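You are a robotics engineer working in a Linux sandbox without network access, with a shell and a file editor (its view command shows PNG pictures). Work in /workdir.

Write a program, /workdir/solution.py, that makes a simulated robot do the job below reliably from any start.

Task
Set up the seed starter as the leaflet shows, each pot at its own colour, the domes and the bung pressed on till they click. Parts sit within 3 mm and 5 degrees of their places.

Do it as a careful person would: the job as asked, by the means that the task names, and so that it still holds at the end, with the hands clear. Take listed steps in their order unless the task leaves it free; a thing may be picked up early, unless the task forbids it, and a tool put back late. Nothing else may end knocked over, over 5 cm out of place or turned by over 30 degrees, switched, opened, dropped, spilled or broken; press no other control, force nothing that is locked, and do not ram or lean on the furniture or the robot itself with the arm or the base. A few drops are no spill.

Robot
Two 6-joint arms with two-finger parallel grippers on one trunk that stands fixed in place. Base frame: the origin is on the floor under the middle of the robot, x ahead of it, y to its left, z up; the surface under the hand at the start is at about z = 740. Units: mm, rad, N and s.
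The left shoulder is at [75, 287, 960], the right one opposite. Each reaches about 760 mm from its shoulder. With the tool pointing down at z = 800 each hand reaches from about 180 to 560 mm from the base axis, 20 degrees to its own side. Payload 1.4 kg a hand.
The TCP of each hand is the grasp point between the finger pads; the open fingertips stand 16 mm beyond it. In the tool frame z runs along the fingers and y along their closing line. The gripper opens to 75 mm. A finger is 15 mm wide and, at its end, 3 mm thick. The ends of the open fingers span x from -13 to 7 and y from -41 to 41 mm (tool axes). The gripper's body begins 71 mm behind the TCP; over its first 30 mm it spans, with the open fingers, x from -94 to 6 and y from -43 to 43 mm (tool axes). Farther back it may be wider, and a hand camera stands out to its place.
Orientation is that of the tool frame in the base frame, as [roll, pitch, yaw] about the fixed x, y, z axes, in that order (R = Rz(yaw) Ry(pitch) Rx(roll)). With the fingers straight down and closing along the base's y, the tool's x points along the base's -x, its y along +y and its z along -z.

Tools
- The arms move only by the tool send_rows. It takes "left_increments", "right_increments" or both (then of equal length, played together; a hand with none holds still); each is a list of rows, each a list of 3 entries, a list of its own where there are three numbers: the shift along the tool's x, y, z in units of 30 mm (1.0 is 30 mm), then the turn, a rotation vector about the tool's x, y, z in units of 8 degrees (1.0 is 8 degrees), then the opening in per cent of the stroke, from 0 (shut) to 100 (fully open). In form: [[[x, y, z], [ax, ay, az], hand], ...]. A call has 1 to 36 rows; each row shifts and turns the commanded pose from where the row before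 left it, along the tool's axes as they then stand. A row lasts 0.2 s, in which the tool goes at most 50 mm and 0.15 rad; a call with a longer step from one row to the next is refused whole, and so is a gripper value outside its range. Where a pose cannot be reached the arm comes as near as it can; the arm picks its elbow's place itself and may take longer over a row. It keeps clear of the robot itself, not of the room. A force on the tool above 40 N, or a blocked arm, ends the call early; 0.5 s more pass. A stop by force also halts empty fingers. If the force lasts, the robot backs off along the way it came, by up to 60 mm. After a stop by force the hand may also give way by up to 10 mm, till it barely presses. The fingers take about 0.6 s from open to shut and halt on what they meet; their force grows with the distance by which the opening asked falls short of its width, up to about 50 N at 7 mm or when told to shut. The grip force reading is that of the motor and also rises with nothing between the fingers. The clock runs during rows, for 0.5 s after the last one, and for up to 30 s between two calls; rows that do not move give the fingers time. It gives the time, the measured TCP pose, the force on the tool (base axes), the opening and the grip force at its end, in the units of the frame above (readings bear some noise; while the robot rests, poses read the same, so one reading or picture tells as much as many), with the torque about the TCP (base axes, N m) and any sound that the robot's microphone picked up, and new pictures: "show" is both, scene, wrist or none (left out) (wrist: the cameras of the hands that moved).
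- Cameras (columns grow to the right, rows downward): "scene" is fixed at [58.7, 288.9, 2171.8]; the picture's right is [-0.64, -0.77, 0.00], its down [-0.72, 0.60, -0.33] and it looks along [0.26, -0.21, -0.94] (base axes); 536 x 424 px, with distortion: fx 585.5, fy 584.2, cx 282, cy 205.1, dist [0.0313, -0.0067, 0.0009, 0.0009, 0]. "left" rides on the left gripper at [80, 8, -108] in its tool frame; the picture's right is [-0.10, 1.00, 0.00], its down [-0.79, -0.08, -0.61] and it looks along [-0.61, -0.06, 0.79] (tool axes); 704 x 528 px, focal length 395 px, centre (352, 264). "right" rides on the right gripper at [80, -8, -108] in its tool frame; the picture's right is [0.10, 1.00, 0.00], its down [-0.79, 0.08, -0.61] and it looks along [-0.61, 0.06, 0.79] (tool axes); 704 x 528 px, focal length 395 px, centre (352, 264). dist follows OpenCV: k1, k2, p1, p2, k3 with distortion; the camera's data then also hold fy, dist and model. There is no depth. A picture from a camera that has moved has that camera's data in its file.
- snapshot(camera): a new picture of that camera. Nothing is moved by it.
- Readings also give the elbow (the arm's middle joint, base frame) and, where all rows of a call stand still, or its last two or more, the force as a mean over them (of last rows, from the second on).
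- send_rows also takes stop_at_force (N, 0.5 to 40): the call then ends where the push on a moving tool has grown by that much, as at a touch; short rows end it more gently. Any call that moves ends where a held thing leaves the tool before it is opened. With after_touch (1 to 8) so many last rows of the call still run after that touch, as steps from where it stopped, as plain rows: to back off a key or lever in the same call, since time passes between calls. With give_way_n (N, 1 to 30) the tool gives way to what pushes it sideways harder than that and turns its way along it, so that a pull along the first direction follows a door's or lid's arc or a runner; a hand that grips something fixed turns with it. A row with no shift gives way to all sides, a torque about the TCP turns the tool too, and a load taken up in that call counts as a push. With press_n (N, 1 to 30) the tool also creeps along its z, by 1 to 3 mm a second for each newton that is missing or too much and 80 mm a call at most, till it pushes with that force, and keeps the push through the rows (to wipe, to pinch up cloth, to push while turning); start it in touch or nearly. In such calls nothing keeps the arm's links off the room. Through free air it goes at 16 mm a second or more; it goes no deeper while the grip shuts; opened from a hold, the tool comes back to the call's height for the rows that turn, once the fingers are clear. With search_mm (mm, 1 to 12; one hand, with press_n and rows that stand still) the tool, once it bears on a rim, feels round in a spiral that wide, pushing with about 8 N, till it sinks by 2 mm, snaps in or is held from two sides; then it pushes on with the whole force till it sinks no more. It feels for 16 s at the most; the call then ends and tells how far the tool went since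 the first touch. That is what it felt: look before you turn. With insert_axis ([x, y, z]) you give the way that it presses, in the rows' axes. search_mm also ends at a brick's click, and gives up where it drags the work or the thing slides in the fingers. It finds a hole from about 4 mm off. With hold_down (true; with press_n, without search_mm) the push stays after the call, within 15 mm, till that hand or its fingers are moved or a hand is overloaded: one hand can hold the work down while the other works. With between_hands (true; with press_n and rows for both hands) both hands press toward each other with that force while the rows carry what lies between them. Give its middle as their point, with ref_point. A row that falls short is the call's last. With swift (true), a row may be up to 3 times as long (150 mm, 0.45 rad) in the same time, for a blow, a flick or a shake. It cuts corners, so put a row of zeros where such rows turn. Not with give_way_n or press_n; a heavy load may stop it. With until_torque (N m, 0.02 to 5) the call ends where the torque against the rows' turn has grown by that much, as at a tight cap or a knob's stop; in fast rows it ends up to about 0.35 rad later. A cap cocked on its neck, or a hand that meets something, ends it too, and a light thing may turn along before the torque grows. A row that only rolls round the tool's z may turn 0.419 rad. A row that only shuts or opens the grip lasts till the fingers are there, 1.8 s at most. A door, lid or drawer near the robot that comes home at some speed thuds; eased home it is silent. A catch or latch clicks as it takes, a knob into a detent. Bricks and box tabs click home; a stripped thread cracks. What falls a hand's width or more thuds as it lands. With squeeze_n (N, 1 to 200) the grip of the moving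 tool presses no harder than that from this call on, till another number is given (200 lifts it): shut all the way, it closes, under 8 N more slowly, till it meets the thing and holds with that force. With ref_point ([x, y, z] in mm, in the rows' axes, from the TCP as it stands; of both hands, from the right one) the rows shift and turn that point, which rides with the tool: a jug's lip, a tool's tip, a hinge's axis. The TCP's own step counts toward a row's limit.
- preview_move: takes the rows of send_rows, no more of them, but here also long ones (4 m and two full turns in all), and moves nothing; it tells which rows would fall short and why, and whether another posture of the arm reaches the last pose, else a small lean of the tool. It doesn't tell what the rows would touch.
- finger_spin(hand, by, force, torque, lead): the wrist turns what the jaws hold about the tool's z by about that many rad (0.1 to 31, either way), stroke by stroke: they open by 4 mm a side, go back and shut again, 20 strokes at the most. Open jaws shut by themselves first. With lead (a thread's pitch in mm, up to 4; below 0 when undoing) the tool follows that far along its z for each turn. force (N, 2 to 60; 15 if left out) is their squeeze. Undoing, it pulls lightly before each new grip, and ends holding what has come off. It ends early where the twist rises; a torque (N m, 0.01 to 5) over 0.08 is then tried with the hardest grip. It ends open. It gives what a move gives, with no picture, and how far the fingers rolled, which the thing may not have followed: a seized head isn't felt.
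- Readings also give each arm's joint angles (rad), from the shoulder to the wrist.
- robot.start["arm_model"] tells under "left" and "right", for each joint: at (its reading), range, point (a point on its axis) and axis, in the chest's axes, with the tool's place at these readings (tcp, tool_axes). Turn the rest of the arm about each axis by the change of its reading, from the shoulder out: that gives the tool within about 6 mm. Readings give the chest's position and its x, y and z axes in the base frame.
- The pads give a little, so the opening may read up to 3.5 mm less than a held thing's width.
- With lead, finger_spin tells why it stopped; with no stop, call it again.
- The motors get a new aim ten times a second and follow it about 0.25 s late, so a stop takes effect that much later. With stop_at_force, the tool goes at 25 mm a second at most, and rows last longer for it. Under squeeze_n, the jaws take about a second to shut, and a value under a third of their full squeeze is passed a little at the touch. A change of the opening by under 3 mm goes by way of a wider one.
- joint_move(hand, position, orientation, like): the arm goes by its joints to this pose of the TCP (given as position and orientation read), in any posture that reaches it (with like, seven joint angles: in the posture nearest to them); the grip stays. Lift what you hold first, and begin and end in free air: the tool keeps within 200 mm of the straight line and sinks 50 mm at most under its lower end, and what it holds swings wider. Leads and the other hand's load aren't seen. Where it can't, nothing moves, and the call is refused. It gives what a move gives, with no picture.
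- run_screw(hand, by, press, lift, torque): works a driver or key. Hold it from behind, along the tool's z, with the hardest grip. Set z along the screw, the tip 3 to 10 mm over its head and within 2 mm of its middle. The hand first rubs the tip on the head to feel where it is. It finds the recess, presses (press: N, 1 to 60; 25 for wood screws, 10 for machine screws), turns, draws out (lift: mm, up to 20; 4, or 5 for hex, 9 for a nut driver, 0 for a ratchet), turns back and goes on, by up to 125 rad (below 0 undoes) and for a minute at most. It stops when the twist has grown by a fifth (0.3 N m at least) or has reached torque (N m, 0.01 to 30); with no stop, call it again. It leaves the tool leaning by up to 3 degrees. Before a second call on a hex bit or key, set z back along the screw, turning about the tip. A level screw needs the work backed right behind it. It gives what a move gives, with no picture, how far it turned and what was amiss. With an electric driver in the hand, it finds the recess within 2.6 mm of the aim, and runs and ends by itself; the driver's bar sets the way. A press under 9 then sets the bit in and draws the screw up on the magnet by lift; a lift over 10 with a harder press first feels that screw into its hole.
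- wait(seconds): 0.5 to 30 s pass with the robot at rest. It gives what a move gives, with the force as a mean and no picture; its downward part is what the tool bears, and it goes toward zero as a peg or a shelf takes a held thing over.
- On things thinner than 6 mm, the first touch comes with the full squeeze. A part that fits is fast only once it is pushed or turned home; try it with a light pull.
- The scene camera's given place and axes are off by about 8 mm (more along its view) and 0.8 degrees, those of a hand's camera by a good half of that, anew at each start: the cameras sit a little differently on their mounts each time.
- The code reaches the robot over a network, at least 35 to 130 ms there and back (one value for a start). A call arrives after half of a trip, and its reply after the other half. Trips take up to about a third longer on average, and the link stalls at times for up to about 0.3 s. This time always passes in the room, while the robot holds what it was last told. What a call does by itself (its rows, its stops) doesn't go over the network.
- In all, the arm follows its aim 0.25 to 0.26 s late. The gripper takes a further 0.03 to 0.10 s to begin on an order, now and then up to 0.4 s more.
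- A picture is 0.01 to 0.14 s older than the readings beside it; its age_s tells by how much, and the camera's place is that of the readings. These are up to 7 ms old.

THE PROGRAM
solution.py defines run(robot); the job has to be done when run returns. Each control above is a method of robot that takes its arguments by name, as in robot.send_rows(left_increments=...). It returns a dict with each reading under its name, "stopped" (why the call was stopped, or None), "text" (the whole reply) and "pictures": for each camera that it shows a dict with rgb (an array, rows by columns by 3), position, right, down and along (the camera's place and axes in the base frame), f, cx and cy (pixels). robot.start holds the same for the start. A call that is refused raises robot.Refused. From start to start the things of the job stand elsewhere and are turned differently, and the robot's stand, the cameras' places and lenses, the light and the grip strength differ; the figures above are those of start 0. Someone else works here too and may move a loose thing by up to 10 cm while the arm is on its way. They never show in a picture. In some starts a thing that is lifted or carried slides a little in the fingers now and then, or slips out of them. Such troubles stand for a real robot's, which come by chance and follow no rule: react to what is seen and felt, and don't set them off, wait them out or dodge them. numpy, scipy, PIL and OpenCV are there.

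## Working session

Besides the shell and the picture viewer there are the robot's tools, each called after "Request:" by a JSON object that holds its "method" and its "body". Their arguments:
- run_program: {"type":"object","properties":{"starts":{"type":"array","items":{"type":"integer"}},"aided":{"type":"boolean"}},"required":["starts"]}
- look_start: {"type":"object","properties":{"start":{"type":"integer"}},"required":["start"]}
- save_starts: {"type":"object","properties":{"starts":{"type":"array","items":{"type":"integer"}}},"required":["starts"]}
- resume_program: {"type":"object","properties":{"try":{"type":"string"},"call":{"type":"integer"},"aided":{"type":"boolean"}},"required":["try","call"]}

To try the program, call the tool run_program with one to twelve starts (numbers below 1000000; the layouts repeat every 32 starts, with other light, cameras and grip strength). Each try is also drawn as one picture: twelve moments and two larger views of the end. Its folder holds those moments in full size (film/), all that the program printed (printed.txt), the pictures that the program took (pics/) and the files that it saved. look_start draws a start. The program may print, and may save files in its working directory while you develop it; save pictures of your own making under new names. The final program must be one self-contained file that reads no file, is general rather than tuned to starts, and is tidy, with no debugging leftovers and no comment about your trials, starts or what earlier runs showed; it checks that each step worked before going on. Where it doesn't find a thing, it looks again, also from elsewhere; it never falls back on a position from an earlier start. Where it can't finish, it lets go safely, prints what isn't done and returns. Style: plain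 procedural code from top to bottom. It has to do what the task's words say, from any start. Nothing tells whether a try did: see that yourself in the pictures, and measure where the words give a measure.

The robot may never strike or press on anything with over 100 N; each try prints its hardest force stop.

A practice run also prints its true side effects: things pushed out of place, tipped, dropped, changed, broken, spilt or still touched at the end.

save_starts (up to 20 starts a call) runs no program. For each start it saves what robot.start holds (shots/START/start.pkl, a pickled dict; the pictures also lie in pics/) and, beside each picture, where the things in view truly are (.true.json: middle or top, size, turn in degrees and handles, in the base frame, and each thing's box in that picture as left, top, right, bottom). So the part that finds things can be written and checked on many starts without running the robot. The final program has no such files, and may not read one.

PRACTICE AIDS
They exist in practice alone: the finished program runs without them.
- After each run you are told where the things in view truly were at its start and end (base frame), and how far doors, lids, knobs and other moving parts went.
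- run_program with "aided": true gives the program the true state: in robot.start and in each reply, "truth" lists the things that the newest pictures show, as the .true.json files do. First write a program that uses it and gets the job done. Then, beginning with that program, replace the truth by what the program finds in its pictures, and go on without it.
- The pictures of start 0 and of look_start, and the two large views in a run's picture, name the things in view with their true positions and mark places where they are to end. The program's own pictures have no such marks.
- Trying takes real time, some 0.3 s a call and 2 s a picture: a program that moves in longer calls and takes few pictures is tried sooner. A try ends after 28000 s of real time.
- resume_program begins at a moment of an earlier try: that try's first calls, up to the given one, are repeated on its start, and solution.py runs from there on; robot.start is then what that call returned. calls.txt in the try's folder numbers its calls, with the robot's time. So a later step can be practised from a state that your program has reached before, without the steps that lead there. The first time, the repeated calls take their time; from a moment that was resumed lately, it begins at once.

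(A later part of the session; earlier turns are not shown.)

Request:
{"method": "run_program", "body": {"starts": [0,1,2,3], "aided": true}}

```text
start 0: the program ran to its end; ended at 641 s after 340 calls; force stops 0; side effects: none; picture: runs/020_start0/film.png
truly, at the start (base frame, mm): seed starter trough middle [559.0, 57.0, 768.0], turned -94.0 degrees; water level float middle [440.0, -189.0, 787.0], turned -92.0 degrees; seed starter deck middle [561.0, 360.0, 762.0], turned -89.0 degrees; purple starter pot middle [438.0, 268.0, 772.0], turned -89.0 degrees; compost block middle [526.0, -151.0, 782.0], turned -92.0 degrees; orange starter pot middle [436.0, 448.0, 772.0], turned -89.0 degrees; compost block middle [524.0, -236.0, 782.0], turned -42.0 degrees; blue starter pot middle [437.0, 358.0, 772.0], turned -89.0 degrees; compost block middle [521.0, -321.0, 782.0], turned 8.0 degrees; seedling dome middle [614.0, -154.0, 780.0], turned -92.0 degrees; seedling dome middle [612.0, -239.0, 780.0], turned -92.0 degrees; seedling dome middle [609.0, -324.0, 780.0], turned -92.0 degrees; filler bung middle [438.0, -279.0, 761.0], turned -92.0 degrees
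truly, at the end (base frame, mm): seed starter trough middle [559.0, 57.0, 768.0], turned -94.0 degrees; water level float middle [572.0, -49.0, 787.0], turned -77.0 degrees; seed starter deck middle [560.0, 57.0, 802.0], turned -94.0 degrees; purple starter pot middle [560.0, 153.0, 788.0], turned -100.0 degrees; compost block middle [561.0, 154.0, 802.0], turned -62.0 degrees; orange starter pot middle [555.0, 87.0, 788.0], turned -133.0 degrees; compost block middle [555.0, 87.0, 802.0], turned -14.0 degrees; blue starter pot middle [550.0, 21.0, 788.0], turned -131.0 degrees; compost block middle [552.0, 22.0, 802.0], turned 42.0 degrees; seedling dome middle [560.0, 153.0, 830.0], turned -65.0 degrees; seedling dome middle [612.0, -239.0, 780.0], turned -92.0 degrees; seedling dome middle [609.0, -324.0, 780.0], turned -92.0 degrees; filler bung middle [438.0, -279.0, 761.0], turned -92.0 degrees; orange t-shirt middle [271.0, 611.0, 751.0], its own corners (two of the hem, then the upper outer ends) [[390.0, 635.0, 753.0], [388.0, 570.0, 749.0], [302.0, 541.0, 749.0], [303.0, 684.0, 751.0]], the middle of its top edge [396.0, 614.0, 748.0], 27% lying open; seed pot board middle [509.0, 359.0, 744.0], turned -89.0 degrees; seed dome board middle [524.0, -236.0, 747.0], turned -92.0 degrees
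 err [ 0.1 -3.   2.8] [-0.6 -0.2 -0.2] elb 1.52
  fit v312_right 0.4s 
 313 move right [ 609. -243.  846.] err [ 0.3 -0.8  0.2] [-0.2 -0.2 -0. ] elb 1.57
  fit v314_right 0.3s 
 315 ease right [ 0.2 -0.7 30.7] -> [ 0.9  1.4 -0.4] [-0.1  1.2 -0.3] ++.-++ F [0.4, 0.1, 0.1]
 316 ease right [ 0.9  1.4 -0.4] -> [ 1.7 -0.6 -0.3] [-0.6  1.  -0.7] ...-+- F [0.3, 0.1, -0.1]
 317 ease right [ 1.7 -0.6 -0.3] -> [ 1.3  0.  -0.4] [-0.1  1.1 -1.1] ...+-+ F [3.1, 1.3, -1.5]
  fit v318_right 0.4s dome 1:0.40/259/2.9 dome 3:0.18/190/2.9
  fit v318_rightx 0.1s dome 1:0.38/259/0.7
Trying again: the dome is not where it was.
 320 move right [ 491. -256.  973.] err [-3.1  0.7  1. ] [ 0.2 -0.   0.4] elb 1.16
  fit v321_right 0.9s trough:1.00/109/0.8 deck:0.46/93/0.8 orange:0.85/7/0.8 blue:0.85/40/0.8 block 1:0.80/19/0.8 float:0.95/23/0.9
  fit v321_rightx 0.1s 
 grip dome 1 lean 43 yaw 0.10 0.2s
 322 move right [ 609. -243.  877.] err [ 0.1 -1.6  2.6] [-0.2 -0.2 -0.1] elb 1.52
  fit v323_right 0.4s trough:1.00/7/2.9
 324 move right [ 609. -243.  846.] err [ 1.   1.1 -0.3] [-0.   0.1  0.1] elb 1.56
  fit v325_right 0.3s 
 326 ease right [ 1.   0.5 30.4] -> [2.3 0.3 2.6] [-0.4  1.   0.3] .+.--- F [-0.8, 0.0, 0.7]
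 327 ease right [2.3 0.3 2.6] -> [ 0.4 -0.   1.9] [-0.4  1.5  0.3] ...+.. F [2.9, 0.2, -0.5]
  fit v328_right 0.3s dome 1:0.36/257/2.4 dome 3:0.43/184/1.0
  fit v328_rightx 0.1s dome 1:0.34/257/0.2
  fit v328_rightxx 0.1s dome 1:0.34/257/0.2
Trying again: the dome is not where it was.
 330 move right [ 490. -256.  973.] err [-2.1  0.4 -2.5] [-0.4  0.1  0.9] elb 1.16
  fit v331_right 0.8s trough:1.00/108/1.8 deck:0.49/92/1.7 orange:0.82/5/1.8 blue:0.76/37/1.7 block 1:0.84/18/1.7 float:0.92/23/1.5
  fit v331_rightx 0.1s 
 grip dome 1 lean 43 yaw 0.10 0.2s
 332 move right [ 609. -243.  877.] err [-0.4 -0.7  2.6] [-0.2  0.   0.1] elb 1.52
  fit v333_right 0.5s trough:1.00/18/2.9
 334 move right [ 609. -243.  846.] err [ 0.4 -1.5 -0.2] [-0.  -0.1 -0.1] elb 1.57
  fit v335_right 0.3s 
 336 ease right [-0.  -1.2 30. ] -> [0.8 0.6 0.7] [-0.1  1.   0.6] +++--- F [0.8, 0.2, 1.3]
  fit v337_right 0.3s dome 1:0.36/257/3.1 dome 3:0.20/175/3.0
  fit v337_rightx 0.1s dome 1:0.31/257/0.0
  fit v337_rightxx 0.1s dome 1:0.31/257/0.0
Trying again: the dome is not where it was.
Not done: the dome could not be put in.
 339 move left [270. 450. 970.] err [ 1.1 -1.5  1. ] [-0.3 -1.  -0.1] elb 1.78
 340 move right [ 270. -450.  970.] err [-3.4  0.   0.3] [-0.3  0.  -0.1] elb 1.85
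real time 529

start 1: the program ran to its end; ended at 61 s after 26 calls; force stops 0; side effects: none; picture: runs/020_start1/film.png
truly, at the start (base frame, mm): seed starter trough middle [531.0, 50.0, 768.0], turned -89.0 degrees; water level float middle [450.0, -185.0, 787.0], turned -90.0 degrees; seed starter deck middle [571.0, 349.0, 762.0], turned -91.0 degrees; purple starter pot middle [446.0, 261.0, 772.0], turned -91.0 degrees; compost block middle [535.0, -145.0, 782.0], turned -90.0 degrees; orange starter pot middle [449.0, 441.0, 772.0], turned -91.0 degrees; compost block middle [535.0, -230.0, 782.0], turned -40.0 degrees; blue starter pot middle [447.0, 351.0, 772.0], turned -91.0 degrees; compost block middle [535.0, -315.0, 782.0], turned 10.0 degrees; seedling dome middle [623.0, -145.0, 780.0], turned -90.0 degrees; seedling dome middle [623.0, -230.0, 780.0], turned -90.0 degrees; seedling dome middle [623.0, -315.0, 780.0], turned -90.0 degrees; filler bung middle [450.0, -275.0, 761.0], turned -90.0 degrees; seed pot board middle [519.0, 350.0, 744.0], turned -91.0 degrees
truly, at the end (base frame, mm): seed starter trough middle [531.0, 50.0, 768.0], turned -89.0 degrees; water level float middle [450.0, -185.0, 787.0], turned -90.0 degrees; seed starter deck middle [571.0, 349.0, 762.0], turned -91.0 degrees; purple starter pot middle [446.0, 261.0, 772.0], turned -91.0 degrees; compost block middle [535.0, -145.0, 782.0], turned -90.0 degrees; orange starter pot middle [449.0, 441.0, 772.0], turned -91.0 degrees; compost block middle [535.0, -230.0, 782.0], turned -40.0 degrees; blue starter pot middle [447.0, 351.0, 772.0], turned -91.0 degrees; compost block middle [535.0, -315.0, 782.0], turned 10.0 degrees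; seedling dome middle [623.0, -145.0, 780.0], turned -90.0 degrees; seedling dome middle [623.0, -230.0, 780.0], turned -90.0 degrees; seedling dome middle [623.0, -315.0, 780.0], turned -90.0 degrees; filler bung middle [450.0, -275.0, 761.0], turned -90.0 degrees; orange t-shirt middle [271.0, 611.0, 751.0], its own corners (two of the hem, then the upper outer ends) [[390.0, 635.0, 753.0], [388.0, 570.0, 749.0], [302.0, 541.0, 749.0], [303.0, 684.0, 751.0]], the middle of its top edge [396.0, 614.0, 748.0], 27% lying open; seed pot board middle [519.0, 350.0, 744.0], turned -91.0 degrees; seed dome board middle [535.0, -230.0, 747.0], turned -90.0 degrees
 1 move left [330. 130. 900.] err [ 0.3 -1.8  1.5] [ 0.  -0.5 -0.1] elb 1.48
  fit v002_left 0.2s left finger 1:0.95/44/9.7 left finger -1:1.00/44/9.7
 3 move left [270. 450. 970.] err [ 0.3 -0.3 -1. ] [-0.2  0.2 -0.3] elb 1.82
 4 move right [ 330. -130.  900.] err [ 0.7 -0.8 -0.8] [ 0.3 -0.3 -0.2] elb 1.49
  fit v005_right 0.2s right finger 1:1.00/44/9.5 right finger -1:0.95/44/9.5
 6 move right [ 270. -450.  970.] err [-0.3 -0.1  0.8] [0.  0.3 0.1] elb 1.81
  fit v007_scene 0.5s trough:0.86/101/14.3
 8 move left [394. 315. 973.] err [-1.4  0.4 -1.2] [ 0.1  0.4 -0.2] elb 1.66
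  fit v009_left 1.1s trough:0.97/189/46.6
 10 move left [403. 158. 973.] err [-0.3  1.1 -0.7] [-0.   0.   0.1] elb 1.39
  fit v011_left 1.1s trough:0.93/219/4.5
 12 move left [270. 450. 970.] err [ 0.9  0.1 -1.6] [ 0.3  0.  -0.3] elb 1.80
 13 move right [ 395. -256.  973.] err [-1.5  1.2 -2.5] [0.1 0.5 0.3] elb 1.65
  fit v014_right 1.8s trough:0.91/151/12.9
 15 move right [413. -77. 973.] err [0.8 1.5 0.8] [0.1 0.  0.1] elb 1.16
  fit v016_right 1.2s trough:0.97/248/5.6
 17 move right [ 270. -450.  970.] err [-0.9  0.1 -1.8] [ 0.2  0.3 -0.1] elb 1.80
  vs truth: trough [-1.4  0.4  0. ] tilt 0.1/0 yaw 0.3; deck [-0.9  0.2  0. ] tilt 0.0/0 yaw -0.1; purple [-1.8  0.7 -0.1] tilt 0.0/0; orange [-1.2  0.7 -0.1] tilt 0.0/0; blue [-1.   0.7  0.1] tilt 0.0/0; bung [-2.2  0.  -0. ] tilt 0.0/0; block 1 [-2.  -0.1  0.1] tilt 0.0/0; block 2 [-2.3 -0.1  0. ] tilt 0.0/0; block 3 [-1.8 -0.1  0.1] tilt 0.0/0; dome 1 [-2.1 -0.2 -0.1] tilt 0.0/0; dome 2 [-2.  -0.2 -0. ] tilt 0.0/0; dome 3 [-2.2 -0.4 -0. ] tilt 0.0/0; float [-160.4  747.5    0. ] tilt 0.0/0
  lost: []
 18 move left [471. 363. 937.] err [-1.2  0.4  2.4] [0.  0.  0.1] elb 1.30
  fit v019_left 0.5s trough:1.00/96/3.5
===== float on trough
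== checkpoint at19 call 19 time 49.5 real 40
Trying again: the float is out of reach.
Trying again: the float is out of reach.
Trying again: the float is out of reach.
Trying again: the float is out of reach.
Trying again: the float is out of reach.
Trying again: the float is out of reach.
Not done: the float could not be put in.
 26 move left [270. 450. 970.] err [1.4 1.1 1.6] [ 0.5 -0.2 -0.3] elb 1.79
real time 49

start 2: the program ran to its end; ended at 712 s after 340 calls; force stops 0; side effects: none; picture: runs/020_start2/film.png
truly, at the start (base frame, mm): seed starter trough middle [549.0, 70.0, 768.0], turned -91.0 degrees; water level float middle [450.0, -185.0, 787.0], turned -90.0 degrees; seed starter deck middle [597.0, 387.0, 762.0], turned -86.0 degrees; purple starter pot middle [480.0, 289.0, 772.0], turned -86.0 degrees; compost block middle [535.0, -145.0, 782.0], turned -90.0 degrees; orange starter pot middle [467.0, 468.0, 772.0], turned -86.0 degrees; compost block middle [535.0, -230.0, 782.0], turned -40.0 degrees; blue starter pot middle [474.0, 379.0, 772.0], turned -86.0 degrees; compost block middle [535.0, -315.0, 782.0], turned 10.0 degrees; seedling dome middle [623.0, -145.0, 780.0], turned -90.0 degrees; seedling dome middle [623.0, -230.0, 780.0], turned -90.0 degrees; seedling dome middle [623.0, -315.0, 780.0], turned -90.0 degrees; filler bung middle [450.0, -275.0, 761.0], turned -90.0 degrees; orange t-shirt middle [271.0, 611.0, 751.0], its own corners (two of the hem, then the upper outer ends) [[390.0, 635.0, 753.0], [388.0, 570.0, 749.0], [302.0, 541.0, 749.0], [303.0, 684.0, 751.0]], the middle of its top edge [396.0, 614.0, 748.0], 27% lying open; seed pot board middle [545.0, 384.0, 744.0], turned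 -86.0 degrees
truly, at the end (base frame, mm): seed starter trough middle [549.0, 70.0, 768.0], turned -91.0 degrees; water level float middle [567.0, -36.0, 787.0], turned -72.0 degrees; seed starter deck middle [550.0, 69.0, 802.0], turned -91.0 degrees; purple starter pot middle [545.0, 164.0, 788.0], turned -144.0 degrees; compost block middle [546.0, 164.0, 802.0], turned -64.0 degrees; orange starter pot middle [543.0, 97.0, 788.0], turned -132.0 degrees; compost block middle [544.0, 97.0, 802.0], turned -10.0 degrees; blue starter pot middle [543.0, 31.0, 788.0], turned -123.0 degrees; compost block middle [535.0, -315.0, 782.0], turned 10.0 degrees; seedling dome middle [623.0, -145.0, 780.0], turned -90.0 degrees; seedling dome middle [623.0, -230.0, 780.0], turned -90.0 degrees; seedling dome middle [623.0, -315.0, 780.0], turned -90.0 degrees; filler bung middle [450.0, -275.0, 761.0], turned -90.0 degrees; orange t-shirt middle [271.0, 611.0, 751.0], its own corners (two of the hem, then the upper outer ends) [[390.0, 635.0, 753.0], [388.0, 570.0, 749.0], [302.0, 541.0, 749.0], [303.0, 684.0, 751.0]], the middle of its top edge [396.0, 614.0, 748.0], 27% lying open; seed pot board middle [545.0, 384.0, 744.0], turned -86.0 degrees; seed dome board middle [535.0, -230.0, 747.0], turned -90.0 degrees
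1/1.7
  fit v315_rightx 0.1s block 2:0.17/32/0.0
Trying again: the block is not to be found.
 317 move right [426.   2. 976.] err [-0.9 -1.8 -1.9] [-0.4  0.7 -0.4] elb 0.97
  fit v318_right 0.8s trough:0.97/183/1.8 deck:0.47/143/1.8 purple:0.96/36/2.1 orange:0.71/54/1.9 blue:0.99/82/1.7 block 2:0.41/18/1.9 block 3:0.72/18/2.1 float:1.00/25/1.6
 319 move right [477. -37. 976.] err [ 0.8  0.8 -0.5] [ 0.2 -0.1 -0.1] elb 0.69
  fit v320_right 0.9s trough:0.98/143/1.4 deck:0.46/139/1.5 purple:0.83/34/1.6 orange:0.77/53/1.5 blue:0.95/90/1.4 block 2:0.35/18/1.5 block 3:0.77/18/1.6 float:1.00/26/1.3
  fit v320_rightx 0.1s block 2:0.42/24/1.0
 321 move right [398.  60. 976.] err [-0.9 -0.9 -0.2] [ 0.  -0.1 -0.2] elb 0.69
  fit v322_right 1.0s trough:0.99/205/1.6 deck:0.68/90/1.5 purple:0.94/40/1.5 orange:0.69/52/1.5 blue:0.94/76/1.6 block 2:0.09/19/1.5 block 3:0.62/20/1.5 float:0.81/22/1.7
 323 move right [ 270. -450.  970.] err [ 0.1 -0.5  0.1] [-0.   0.3  0. ] elb 1.83
 325 move right [233. 427. 901.] err [-12.4 -58.5  -5.7] [13.2 -3.   0. ] elb 0.51
  fit v326_right 0.1s 
 327 move right [ 298. -366.  973.] err [-2.2 -0.2 -1.9] [0.  0.5 0.1] elb 2.02
  fit v328_right 0.8s trough:0.99/43/4.8 deck:1.00/4/4.6
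 329 move right [ 298. -234.  973.] err [ 1.5 -3.   0.8] [-0.4  0.3 -0.9] elb 2.00
  fit v330_right 1.1s trough:0.98/101/2.7 deck:0.75/9/2.6 purple:0.84/23/3.0 orange:0.71/14/2.8 blue:1.00/2/2.5 block 2:0.49/3/2.7 block 3:0.96/11/3.0
 331 move right [323. -81. 973.] err [-0.2 -1.3  0.8] [ 0.  -0.1  0.1] elb 1.66
  fit v332_right 1.1s trough:0.97/127/1.8 deck:0.46/34/1.7 purple:0.86/25/2.0 orange:0.71/33/1.8 blue:0.98/54/1.7 block 2:0.32/13/1.8 block 3:0.86/14/2.0
 333 move right [ 456. -376.  973.] err [0.4 0.6 2.8] [-0.  -0.   0.2] elb 1.34
  fit v334_right 0.7s trough:1.00/6/5.6
 335 move right [ 456. -224.  973.] err [ 0.  -1.1 -0.5] [-0.4  0.1 -0.6] elb 1.35
  fit v336_right 1.1s trough:1.00/119/2.5 deck:0.52/103/2.5 purple:0.71/10/2.9 orange:0.81/38/2.6 blue:0.99/73/2.3 block 2:0.18/19/2.6 float:1.00/21/2.2
 337 move right [471. -63. 973.] err [-1.   0.9  0.6] [ 0.  -0.1  0.3] elb 0.77
  fit v338_right 1.0s trough:0.98/186/2.2 deck:0.42/125/2.1 purple:0.90/36/2.4 orange:0.76/49/2.2 blue:0.97/78/2.0 block 2:0.47/11/2.2 block 3:0.76/18/2.4 float:1.00/22/1.9
  fit v338_rightx 0.0s 
Trying again: the block is not to be found.
Not done: the block could not be put in.
 340 move right [ 270. -450.  970.] err [-0.   0.2 -1.6] [0.  0.3 0.4] elb 1.84
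real time 582

start 3: the program ran to its end; ended at 937 s after 505 calls; force stops 0; side effects: none; picture: runs/020_start3/film.png
truly, at the start (base frame, mm): seed starter trough middle [554.0, 58.0, 768.0], turned -92.0 degrees; water level float middle [449.0, -191.0, 787.0], turned -87.0 degrees; seed starter deck middle [570.0, 365.0, 762.0], turned -87.0 degrees; purple starter pot middle [451.0, 269.0, 772.0], turned -87.0 degrees; compost block middle [532.0, -146.0, 782.0], turned -87.0 degrees; orange starter pot middle [441.0, 448.0, 772.0], turned -87.0 degrees; compost block middle [537.0, -231.0, 782.0], turned -37.0 degrees; blue starter pot middle [446.0, 358.0, 772.0], turned -87.0 degrees; compost block middle [542.0, -316.0, 782.0], turned 13.0 degrees; seedling dome middle [619.0, -141.0, 780.0], turned -87.0 degrees; seedling dome middle [624.0, -226.0, 780.0], turned -87.0 degrees; seedling dome middle [629.0, -310.0, 780.0], turned -87.0 degrees; filler bung middle [454.0, -281.0, 761.0], turned -87.0 degrees; seed pot board middle [518.0, 362.0, 744.0], turned -87.0 degrees
truly, at the end (base frame, mm): seed starter trough middle [554.0, 58.0, 768.0], turned -92.0 degrees; water level float middle [571.0, -48.0, 787.0], turned -59.0 degrees; seed starter deck middle [555.0, 57.0, 802.0], turned -92.0 degrees; purple starter pot middle [550.0, 152.0, 788.0], turned -99.0 degrees; compost block middle [551.0, 152.0, 802.0], turned -64.0 degrees; orange starter pot middle [548.0, 87.0, 788.0], turned 97.0 degrees; compost block middle [547.0, 86.0, 802.0], turned -64.0 degrees; blue starter pot middle [546.0, 20.0, 788.0], turned -128.0 degrees; compost block middle [546.0, 21.0, 802.0], turned 47.0 degrees; seedling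 dome middle [550.0, 152.0, 830.0], turned -58.0 degrees; seedling dome middle [548.0, 87.0, 830.0], turned -128.0 degrees; seedling dome middle [546.0, 20.0, 830.0], turned -53.0 degrees; filler bung middle [524.0, -47.0, 799.0], turned -60.0 degrees; orange t-shirt middle [271.0, 611.0, 751.0], its own corners (two of the hem, then the upper outer ends) [[390.0, 635.0, 753.0], [388.0, 570.0, 749.0], [302.0, 541.0, 749.0], [303.0, 684.0, 751.0]], the middle of its top edge [396.0, 614.0, 748.0], 27% lying open; seed pot board middle [518.0, 362.0, 744.0], turned -87.0 degrees; seed dome board middle [537.0, -231.0, 747.0], turned -87.0 degrees
5/1.6 deck:0.34/87/1.6 purple:0.46/36/1.7 orange:0.32/37/1.7 blue:0.29/34/1.6 block 1:0.14/7/1.6 block 2:0.55/17/1.7 block 3:0.83/20/1.7 dome 1:0.08/73/1.6 dome 2:0.74/92/1.7 dome 3:0.66/84/1.7 bung:0.75/34/0.2
  fit v485_left 0.6s trough:0.56/67/1.5 deck:0.36/69/1.4 blue:0.78/61/1.4 block 1:0.15/28/1.4 dome 1:0.91/151/1.4 dome 3:0.37/33/1.5 float:0.66/5/1.2 bung:0.97/22/1.3
  held bung change [ 0.6  0.1 -0.6] [0.4 0.1 0. ] open 22.0
 486 ease bung [ 0.4  0.5 -8.2] -> [-1.7 -0.7 -4.3] [0.3 0.2 1.6] .-++.- F [4.6, 2.2, -0.6]
 487 ease bung [-1.7 -0.7 -4.3] -> [-1.1 -1.4 -2.7] [ 0.3 -0.1  1.7] .-+-.- F [5.1, 2.3, -1.1]
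 488 ease bung [-1.1 -1.4 -2.7] -> [-0.9 -0.  -1. ] [ 0.5 -0.3  1.1] .-.-.+ F [3.5, 2.0, -1.3]
 489 ease! bung [-0.8  0.  12. ] -> [0.7 0.6 3.3] [ 0.5 -0.2  1.4] .++--- F [-7.2, -3.8, 0.8]
 490 ease! bung [0.7 0.6 6.3] -> [ 1.3 -0.2  5.6] [0.5 0.  1.6] -+-+-- F [2.8, 2.1, 3.0]
 491 ease! bung [ 1.3 -0.2  5.6] -> [1.3 0.1 5.3] [0.5 0.  1.1] .+-.++ F [3.0, 0.9, 2.9]
 492 ease! bung [1.3 0.1 5.3] -> [ 1.3 -0.6  5.6] [0.4 0.2 0.7] .+-+++ F [1.7, 0.7, 1.6]
 493 ease! bung [ 1.3 -0.6  5.6] -> [0.9 0.3 5.5] [ 0.5  0.2 -0. ] ....++ F [1.6, 0.2, 2.8]
 494 press 4 z 820.2 F [-2.2, -1.4, 2.1] open 22.0 gf 55.6 elb 0.93
 495 press 8 z 818.0 F [-2.3, -1.8, 4.6] open 22.0 gf 55.5 elb 0.93
   call 496 send_rows None ['heard: snap']
 496 press 12 z 813.3 F [5.2, 2.1, 9.4] open 22.0 gf 56.2 elb 0.94
 497 press 0 z 816.2 F [0.1, -0.5, 0.2] open 22.0 gf 56.5 elb 0.95
 499 set_grip 36 F [1.9, 2.3, 0.3] open 36.0 gf 0.1 elb 0.95
 500 ease right [  0.   0. -20.] -> [ 0.3 -0.8  0.5] [ 0.5 -0.8 -0.1] ---+.. F [5.8, 3.4, -0.2]
 501 move right [521. -50. 862.] err [-0.4 -0.8 -1.3] [ 0.1 -0.2 -0.1] elb 0.89
  fit v502_right 1.2s trough:0.89/233/2.1 deck:0.43/86/2.6 purple:0.33/42/2.7 orange:0.36/50/2.6 blue:0.74/54/2.5 bung:0.94/48/3.6 block 1:0.57/12/2.6 block 2:0.47/26/2.6 block 3:0.61/27/2.8 dome 1:0.82/138/2.6 dome 2:0.73/119/2.8 dome 3:0.48/117/2.7 float:1.00/13/1.9
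  fit v503_left 0.8s trough:0.95/84/1.6 deck:0.37/59/1.6 blue:0.77/59/1.6 bung:0.87/34/1.8 block 1:0.77/28/1.6 dome 1:0.91/152/1.6 dome 3:0.36/33/1.6 float:0.98/24/1.5
  seated True bung [0.9 1.  0.4] rot [ 0.7 -1.1 31. ]
  vs truth: bung [0.1 0.1 0.7] tilt 1.0/1; deck [ 0.8 -1.   0. ] tilt 0.3/0 yaw -0.5
The seed starter is set up.
 504 move left [270. 450. 970.] err [ 1.9 -0.5 -1. ] [-0.5 -0.4  0.5] elb 1.82
 505 move right [ 270. -450.  970.] err [-0.6 -1.2 -0.5] [0.5 0.4 0.2] elb 1.83
real time 876
```

```bash
cd /workdir && ls && wc -l src/* dev/*.py && cat dev/build.sh && cat src/10_geom* src/12_parts* src/15_grip*
```

```text
__pycache__
dev
pics
runs
shots
solution.py
src
start0
   182 src/10_geom.py
    56 src/12_parts.py
    33 src/15_grip.py
    87 src/17_arm.py
   141 src/20_vision.py
   288 src/25_world.py
   158 src/30_motion.py
   135 src/35_look.py
   234 src/40_handle.py
    75 src/50_main.py
     5 dev/a1.py
    12 dev/a2.py
    27 dev/a3.py
    10 dev/a4.py
    10 dev/a5.py
    16 dev/a6.py
    28 dev/a7.py
     7 dev/a8.py
    45 dev/cal1.py
    52 dev/cal2.py
    23 dev/cal3.py
    15 dev/col.py
    14 dev/crop.py
    17 dev/e1.py
     8 dev/e10.py
    18 dev/e11.py
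    23 dev/e12.py
    18 dev/e2.py
    13 dev/e3.py
    39 dev/e4.py
    18 dev/e5.py
    16 dev/e6.py
    22 dev/e7.py
    17 dev/e8.py
    13 dev/e9.py
    21 dev/fing0.py
    19 dev/fing1.py
    63 dev/fing2.py
    67 dev/hooks.py
    32 dev/kin.py
    32 dev/lib0.py
    12 dev/mos.py
    21 dev/ov.py
     6 dev/pix.py
    23 dev/shapes_p.py
    10 dev/sheet.py
    21 dev/t1.py
    21 dev/t2.py
    23 dev/t3.py
    38 dev/trace.py
    20 dev/util.py
    17 dev/vis.py
  2321 total
#!/bin/bash
# build.sh [dev main files...]
cd /workdir
if [ $# -gt 0 ]; then cat src/*.py dev/hooks.py "$@" > solution.py; else cat src/*.py > solution.py; fi
python3 -m py_compile solution.py && wc -l solution.py
from itertools import product

import cv2
import numpy as np
from scipy.spatial import ConvexHull
from scipy.spatial.transform import Rotation


class Trouble(Exception):
    """A step did not go as it should."""


def check(condition, complaint):
    if not condition:
        raise Trouble(complaint)


# ---------------------------------------------------------------- poses

UP = np.array([0.0, 0.0, 1.0])


def turn(vector):
    return Rotation.from_rotvec(vector).as_matrix()


def turn_of(matrix):
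    return Rotation.from_matrix(matrix).as_rotvec()


def pose(position=(0, 0, 0), axes=np.eye(3)):
    result = np.eye(4)
    result[:3, :3], result[:3, 3] = axes, position
    return result


def upright(position, yaw=0.0):
    return pose(position, turn(UP * yaw))


def carry(frame, points):
    return np.asarray(points, float) @ frame[:3, :3].T + frame[:3, 3]


def shifted(frame, shift):
    return pose(frame[:3, 3] + shift, frame[:3, :3])


def twisted(frame, twist, pivot):
    """The frame turned about a pivot by twist[3:] and shifted by twist[:3]."""
    axes = turn(twist[3:])
    return pose(pivot + axes @ (frame[:3, 3] - pivot) + twist[:3], axes @ frame[:3, :3])


def twist_between(a, b):
    return np.r_[b[:3, 3] - a[:3, 3], turn_of(b[:3, :3] @ a[:3, :3].T)]


def yaw_of(frame):
    return np.arctan2(frame[1, 0] - frame[0, 1], frame[0, 0] + frame[1, 1])


def lean_of(frame):
    return np.degrees(np.arccos(np.clip(frame[2, 2], -1, 1)))


def unit(vectors):
    return vectors / (np.linalg.norm(vectors, axis=-1, keepdims=True) + 1e-12)


def soft_step(x):
    return 0.5 + 0.5 * np.tanh(x)


inv = np.linalg.inv
norm = np.linalg.norm

# ---------------------------------------------------------------- shapes


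def rim(radius, z, half, at):
    """Points and outward normals round a circle, or along the sides of a rounded rectangle."""
    if not any(half):
        angle = np.linspace(0, 2 * np.pi, max(24, int(radius * 2.6)), endpoint=False)
        out = np.c_[np.cos(angle), np.sin(angle), 0 * angle]
        return out * radius + [*at, z], out
    points, normals = [], []
    for axis in (0, 1):
        count = max(2, int(half[1 - axis] / 2))
        for side in (-1, 1):
            line = np.zeros((count, 3))
            line[:, axis] = side * (half[axis] + radius)
            line[:, 1 - axis] = half[1 - axis] * (2 * np.arange(count) + 1 - count) / count
            points.append(line + [*at, z])
            normals.append(np.tile(np.eye(3)[axis] * side, (count, 1)))
    return np.vstack(points), np.vstack(normals)


def hull(points):
    planes = ConvexHull(points).equations
    centre = (points.min(0) + points.max(0)) / 2
    return {"planes": planes[np.unique(planes.round(3), axis=0, return_index=True)[1]],
            "centre": centre, "reach": norm(points - centre, axis=1).max()}


def solid(colour, profile, half=(0, 0), at=(0, 0), clear=False):
    """A convex body: a (radius, z) profile swept round an axis or round a rectangle."""
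    profile = np.array(profile, float)
    step = unit(np.diff(profile, axis=0))
    slopes = np.vstack([[0, -1], np.c_[step[:, 1], -step[:, 0]], [0, 1]])
    points, across, below, above = [], [], [], []
    for i, (radius, z) in enumerate(profile):
        ring, out = rim(radius, z, half, at)
        points.append(ring)
        across.append(out)
        below.append(out * slopes[i, 0] + UP * slopes[i, 1])
        above.append(out * slopes[i + 1, 0] + UP * slopes[i + 1, 1])
    angle = (np.arange(16) + 0.5) * np.pi / 8
    out = np.c_[np.cos(angle), np.sin(angle)]
    corners = np.vstack([np.c_[np.sign(out) * half + out * r + at, np.full(16, z)] for r, z in profile])
    return {"colour": colour, "profile": profile, "slopes": slopes, "half": half, "at": at, "clear": clear,
            "points": np.vstack(points), "along": np.cross(UP, np.vstack(across)),
            "below": np.vstack(below), "above": np.vstack(above), **hull(corners)}


def mark(colour, radius, z, side, half=(0, 0), at=(0, 0), halves=(True, True), sunk=False):
    """An edge within a thing's outline, on its near or far half or both. The colour lies on the
    given side of it: "out" from the axis, "in" towards it, "below" or "above"."""
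    points, out = rim(radius, z, half, at)
    away = {"out": -out, "in": out, "below": 0 * out + UP, "above": 0 * out - UP}[side]
    return {"colour": colour, "points": points, "along": np.cross(UP, out), "out": out, "away": away,
            "halves": halves, "sunk": sunk}


def solid_outline(body, eye):
    """Points of a body's outline as seen from the eye, with its direction and outward normal there."""
    to_eye = eye - body["points"]
    edge = (to_eye * body["below"]).sum(1) * (to_eye * body["above"]).sum(1) < 0
    points, along = [body["points"][edge]], [body["along"][edge]]
    away = [unit(body["below"][edge] + body["above"][edge])]
    signs = [(1, 1), (1, -1), (-1, 1), (-1, -1)] if any(body["half"]) else [(0, 0)]
    for (r0, z0), (r1, z1), (nr, nz) in zip(body["profile"], body["profile"][1:], body["slopes"][1:]):
        count = max(1, int(np.hypot(r1 - r0, z1 - z0) / 2.5))
        part = (np.arange(count) + 0.5)[:, None] / count
        for sign in signs:
            centre = np.multiply(sign, body["half"]) + body["at"]
            offset = eye[:2] - centre
            cosine = (r0 - nz * (eye[2] - z0) / nr) / (norm(offset) + 1e-9)
            for side in (-1, 1) if abs(cosine) < 1 else ():
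                angle = np.arctan2(offset[1], offset[0]) + side * np.arccos(cosine)
                out = np.array([np.cos(angle), np.sin(angle), 0])
                if (out[:2] * sign >= 0).all():
                    line = out * (r1 - r0) + UP * (z1 - z0)
                    points.append(np.r_[centre, z0] + out * r0 + part * line)
                    along.append(np.tile(unit(line), (count, 1)))
                    away.append(np.tile(out * nr + UP * nz, (count, 1)))
    return np.vstack(points), np.vstack(along), np.vstack(away)


def mark_outline(edge, eye):
    facing = (unit(eye - edge["points"]) * edge["out"]).sum(1)
    if all(edge["halves"]):
        keep = np.ones(len(facing), bool)
    else:
        keep = facing > 0.15 if edge["halves"][0] else facing < -0.15
    return edge["points"][keep], edge["along"][keep], edge["away"][keep]


def ray_hits(body, eye, points):
    """Where the rays from the eye enter a body: 0 is the eye, 1 the point, infinity a miss."""
    rays = points - eye
    to_centre = body["centre"] - eye
    near = to_centre @ to_centre - (unit(rays) @ to_centre) ** 2 < body["reach"] ** 2
    result = np.full(len(points), np.inf)
    if near.any():
        slope = rays[near] @ body["planes"][:, :3].T
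        cross = -(body["planes"][:, :3] @ eye + body["planes"][:, 3]) / np.where(slope == 0, 1e-9, slope)
        enter = np.where(slope < 0, cross, -np.inf).max(1)
        leave = np.where(slope >= 0, cross, np.inf).min(1)
        result[near] = np.where((enter < leave) & (leave > 0), enter, np.inf)
    return result


# ---------------------------------------------------------------- the kit (mm, each part from its foot)

TABLE, BOARD = 740.0, 748.0
COLOURS = ("purple", "orange", "blue")
POT_HOLES = ((-8, 95), (-8, 29), (-8, -37))
STEM_HOLE, FILLER_HOLE = (20, -105), (-28, -105)
TROUGH_FLOOR, RING_TOP, DECK_SEAT, TROUGH_RIM, DECK_THICKNESS = 8.0, 20.3, 48.0, 56.0, 5.8
POT_SEAT, POT_FLOOR, POT_RIM, DOME_SEAT, BUNG_SEAT = DECK_THICKNESS - 30, 3.5, 48.0, 34.6, DECK_THICKNESS - 8
NEAR, FAR = (True, False), (False, True)


def pot_shape(colour):
    return [solid(colour, [(20, 0), (21, 1), (23.5, 30)]), solid(colour, [(28.3, 30), (28.3, 34.6)]),
            solid(colour, [(24.7, 34.6), (24.7, 47), (23.7, 48)]), mark("light", 21.6, 48, "out")]


def trough_shape():
    profile = [(0.3, 0), (2.9, 1.1), (4, 3.7), (4, 52.3), (2.9, 54.9), (0.3, 56)]
    walls = [solid(None, [(0.3, 2), (0.3, 55.6)], half, np.multiply(at, side))
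             for half, at in (((1.5, 133), (58, 0)), ((58, 1.5), (0, 133))) for side in (-1, 1)]
    return [solid("pale", profile, (59, 134), clear=True), mark("light", 0.3, TROUGH_RIM, "out", (56.6, 131.7), sunk=True),
            mark("light", 13, RING_TOP, "out", at=STEM_HOLE), *walls]


def deck_shape():
    half, top = (55.7, 130.7), DECK_THICKNESS
    shape = [solid(None, [(0.3, 0), (0.3, top)], half), solid("shade", [(0.3, top), (0.3, 28)], (2.8, 96), (48, 29)),
             mark("green", 0.3, top, "in", half, halves=FAR), mark("light", 0.3, top, "in", half, halves=NEAR),
             mark("shade", 0.3, 0, "above", half, halves=NEAR)]
    for at, radius in [(hole, 24.6) for hole in POT_HOLES] + [(FILLER_HOLE, 10.9), (STEM_HOLE, 5.9)]:
        shape += [mark("green", radius, top, "out", at=at, halves=NEAR),
                  mark("any", radius, top, "out", at=at, halves=FAR)]
        if radius > 8:
            shape.append(mark("any", radius, 0, "above", at=at, halves=FAR, sunk=True))
    return shape


SHAPES = {
    "trough": trough_shape(),
    "deck": deck_shape(),
    "float": [solid("pale", [(12.6, 0), (12.6, 18.1), (11.1, 19.6)]), solid("red", [(3.9, 19.6), (3.9, 75), (1.5, 78)])],
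    "block": [solid("brown", [(15.8, 0), (17.3, 1.5), (20.8, 53.3), (18.7, 56.9)])],
    "dome": [solid("teal", [(28, 4), (28, 37.1), (25, 45), (10, 49.9)], clear=True),
             solid("green", [(7.8, 49.9), (7.8, 63), (6.8, 64)]),
             mark("shade", 28.1, 0, "above", halves=NEAR), mark("shade", 27.8, 0, "above", halves=FAR),
             mark("shade", 28.1, 4, "below")],
    "bung": [solid("yellow", [(8.9, 0), (10.1, 1.5), (10.1, 8)]), solid("yellow", [(15.4, 8), (15.4, 10.9)]),
             solid("yellow", [(11.6, 10.9), (11.6, 25), (10.6, 26)])],
    **{colour: pot_shape(colour) for colour in COLOURS}}

# For each kind: half sizes along x and y, height, and the colour, height and radius of its most telling patch.
SIZES = {"trough": (63, 138, 56), "deck": (56, 131, 28), "float": (13, 13, 78), "block": (21, 21, 68),
         "dome": (28, 28, 64), "bung": (16, 16, 26), **{colour: (29, 29, 48) for colour in COLOURS}}
PATCHES = {"trough": ("pale", 35, 80), "deck": ("green", 5, 80), "float": ("red", 50, 8), "block": ("brown", 35, 20),
           "dome": ("green", 57, 8), "bung": ("yellow", 15, 13), **{colour: (colour, 35, 26) for colour in COLOURS}}

# ---------------------------------------------------------------- the gripper (tool frame)

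STROKE = 75.0
# The edge of the finger on the +y side as its camera sees it: down its back, round the tip and up its pad.
FINGER_EDGE = np.array([[6.3, 22.6, -48.1], [5.8, 7.5, -10.8], [5.8, 2.8, 15.6], [5.3, 0.4, 17.8],
                        [-7.5, -0.3, 14.7], [-54.1, 2.3, -38.3]])
FINGER_CORNER = np.array([5.8, 0.0, 16.5])


def finger_shape(side):
    """The edges of a fully open finger."""
    corners = (FINGER_EDGE + [0, STROKE / 2, 0]) * [1, side, 1]
    shape = []
    for i, count, away in ((0, 14, (0, side, 0)), (1, 10, (0, side, 0)), (3, 4, (0, -side, 0)), (4, 16, (0, -side, 0))):
        line = corners[i + 1] - corners[i]
        shape.append({"colour": "black", "points": corners[i] + np.linspace(0.15, 0.88, count)[:, None] * line,
                      "along": np.tile(unit(line), (count, 1)), "away": np.tile(away, (count, 1)),
                      "out": np.zeros((count, 3)), "halves": (True, True), "sunk": True})
    return shape


def gripper_shape(opening):
    """The fingers and the gripper's body, a little too large, as they hide things from a camera."""
    tip = [[7, -1, 18.5], [7, 3.6, 18.5], [-8.5, -1, 16], [-8.5, 3.6, 16]]
    waist = [[7, -0.5, -10], [7, 8.5, -10], [-32, -0.5, -10], [-32, 8.5, -10]]
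    root = [[7, 1, -57], [7, 29, -57], [-74, 1, -57], [-74, 29, -57], [7, 25, -46]]
    width = max(opening / 2 + 30, 50)
    pieces = [np.array([[x, y, z] for x in (-94, 8) for y in (-width, width) for z in (-240, -55)], float)]
    for side in (-1, 1):
        pieces += [(np.array(piece) + [0, opening / 2, 0]) * [1, side, 1] for piece in (tip + waist, waist + root)]
    return [{"colour": None, "clear": False, **hull(piece)} for piece in pieces]
```

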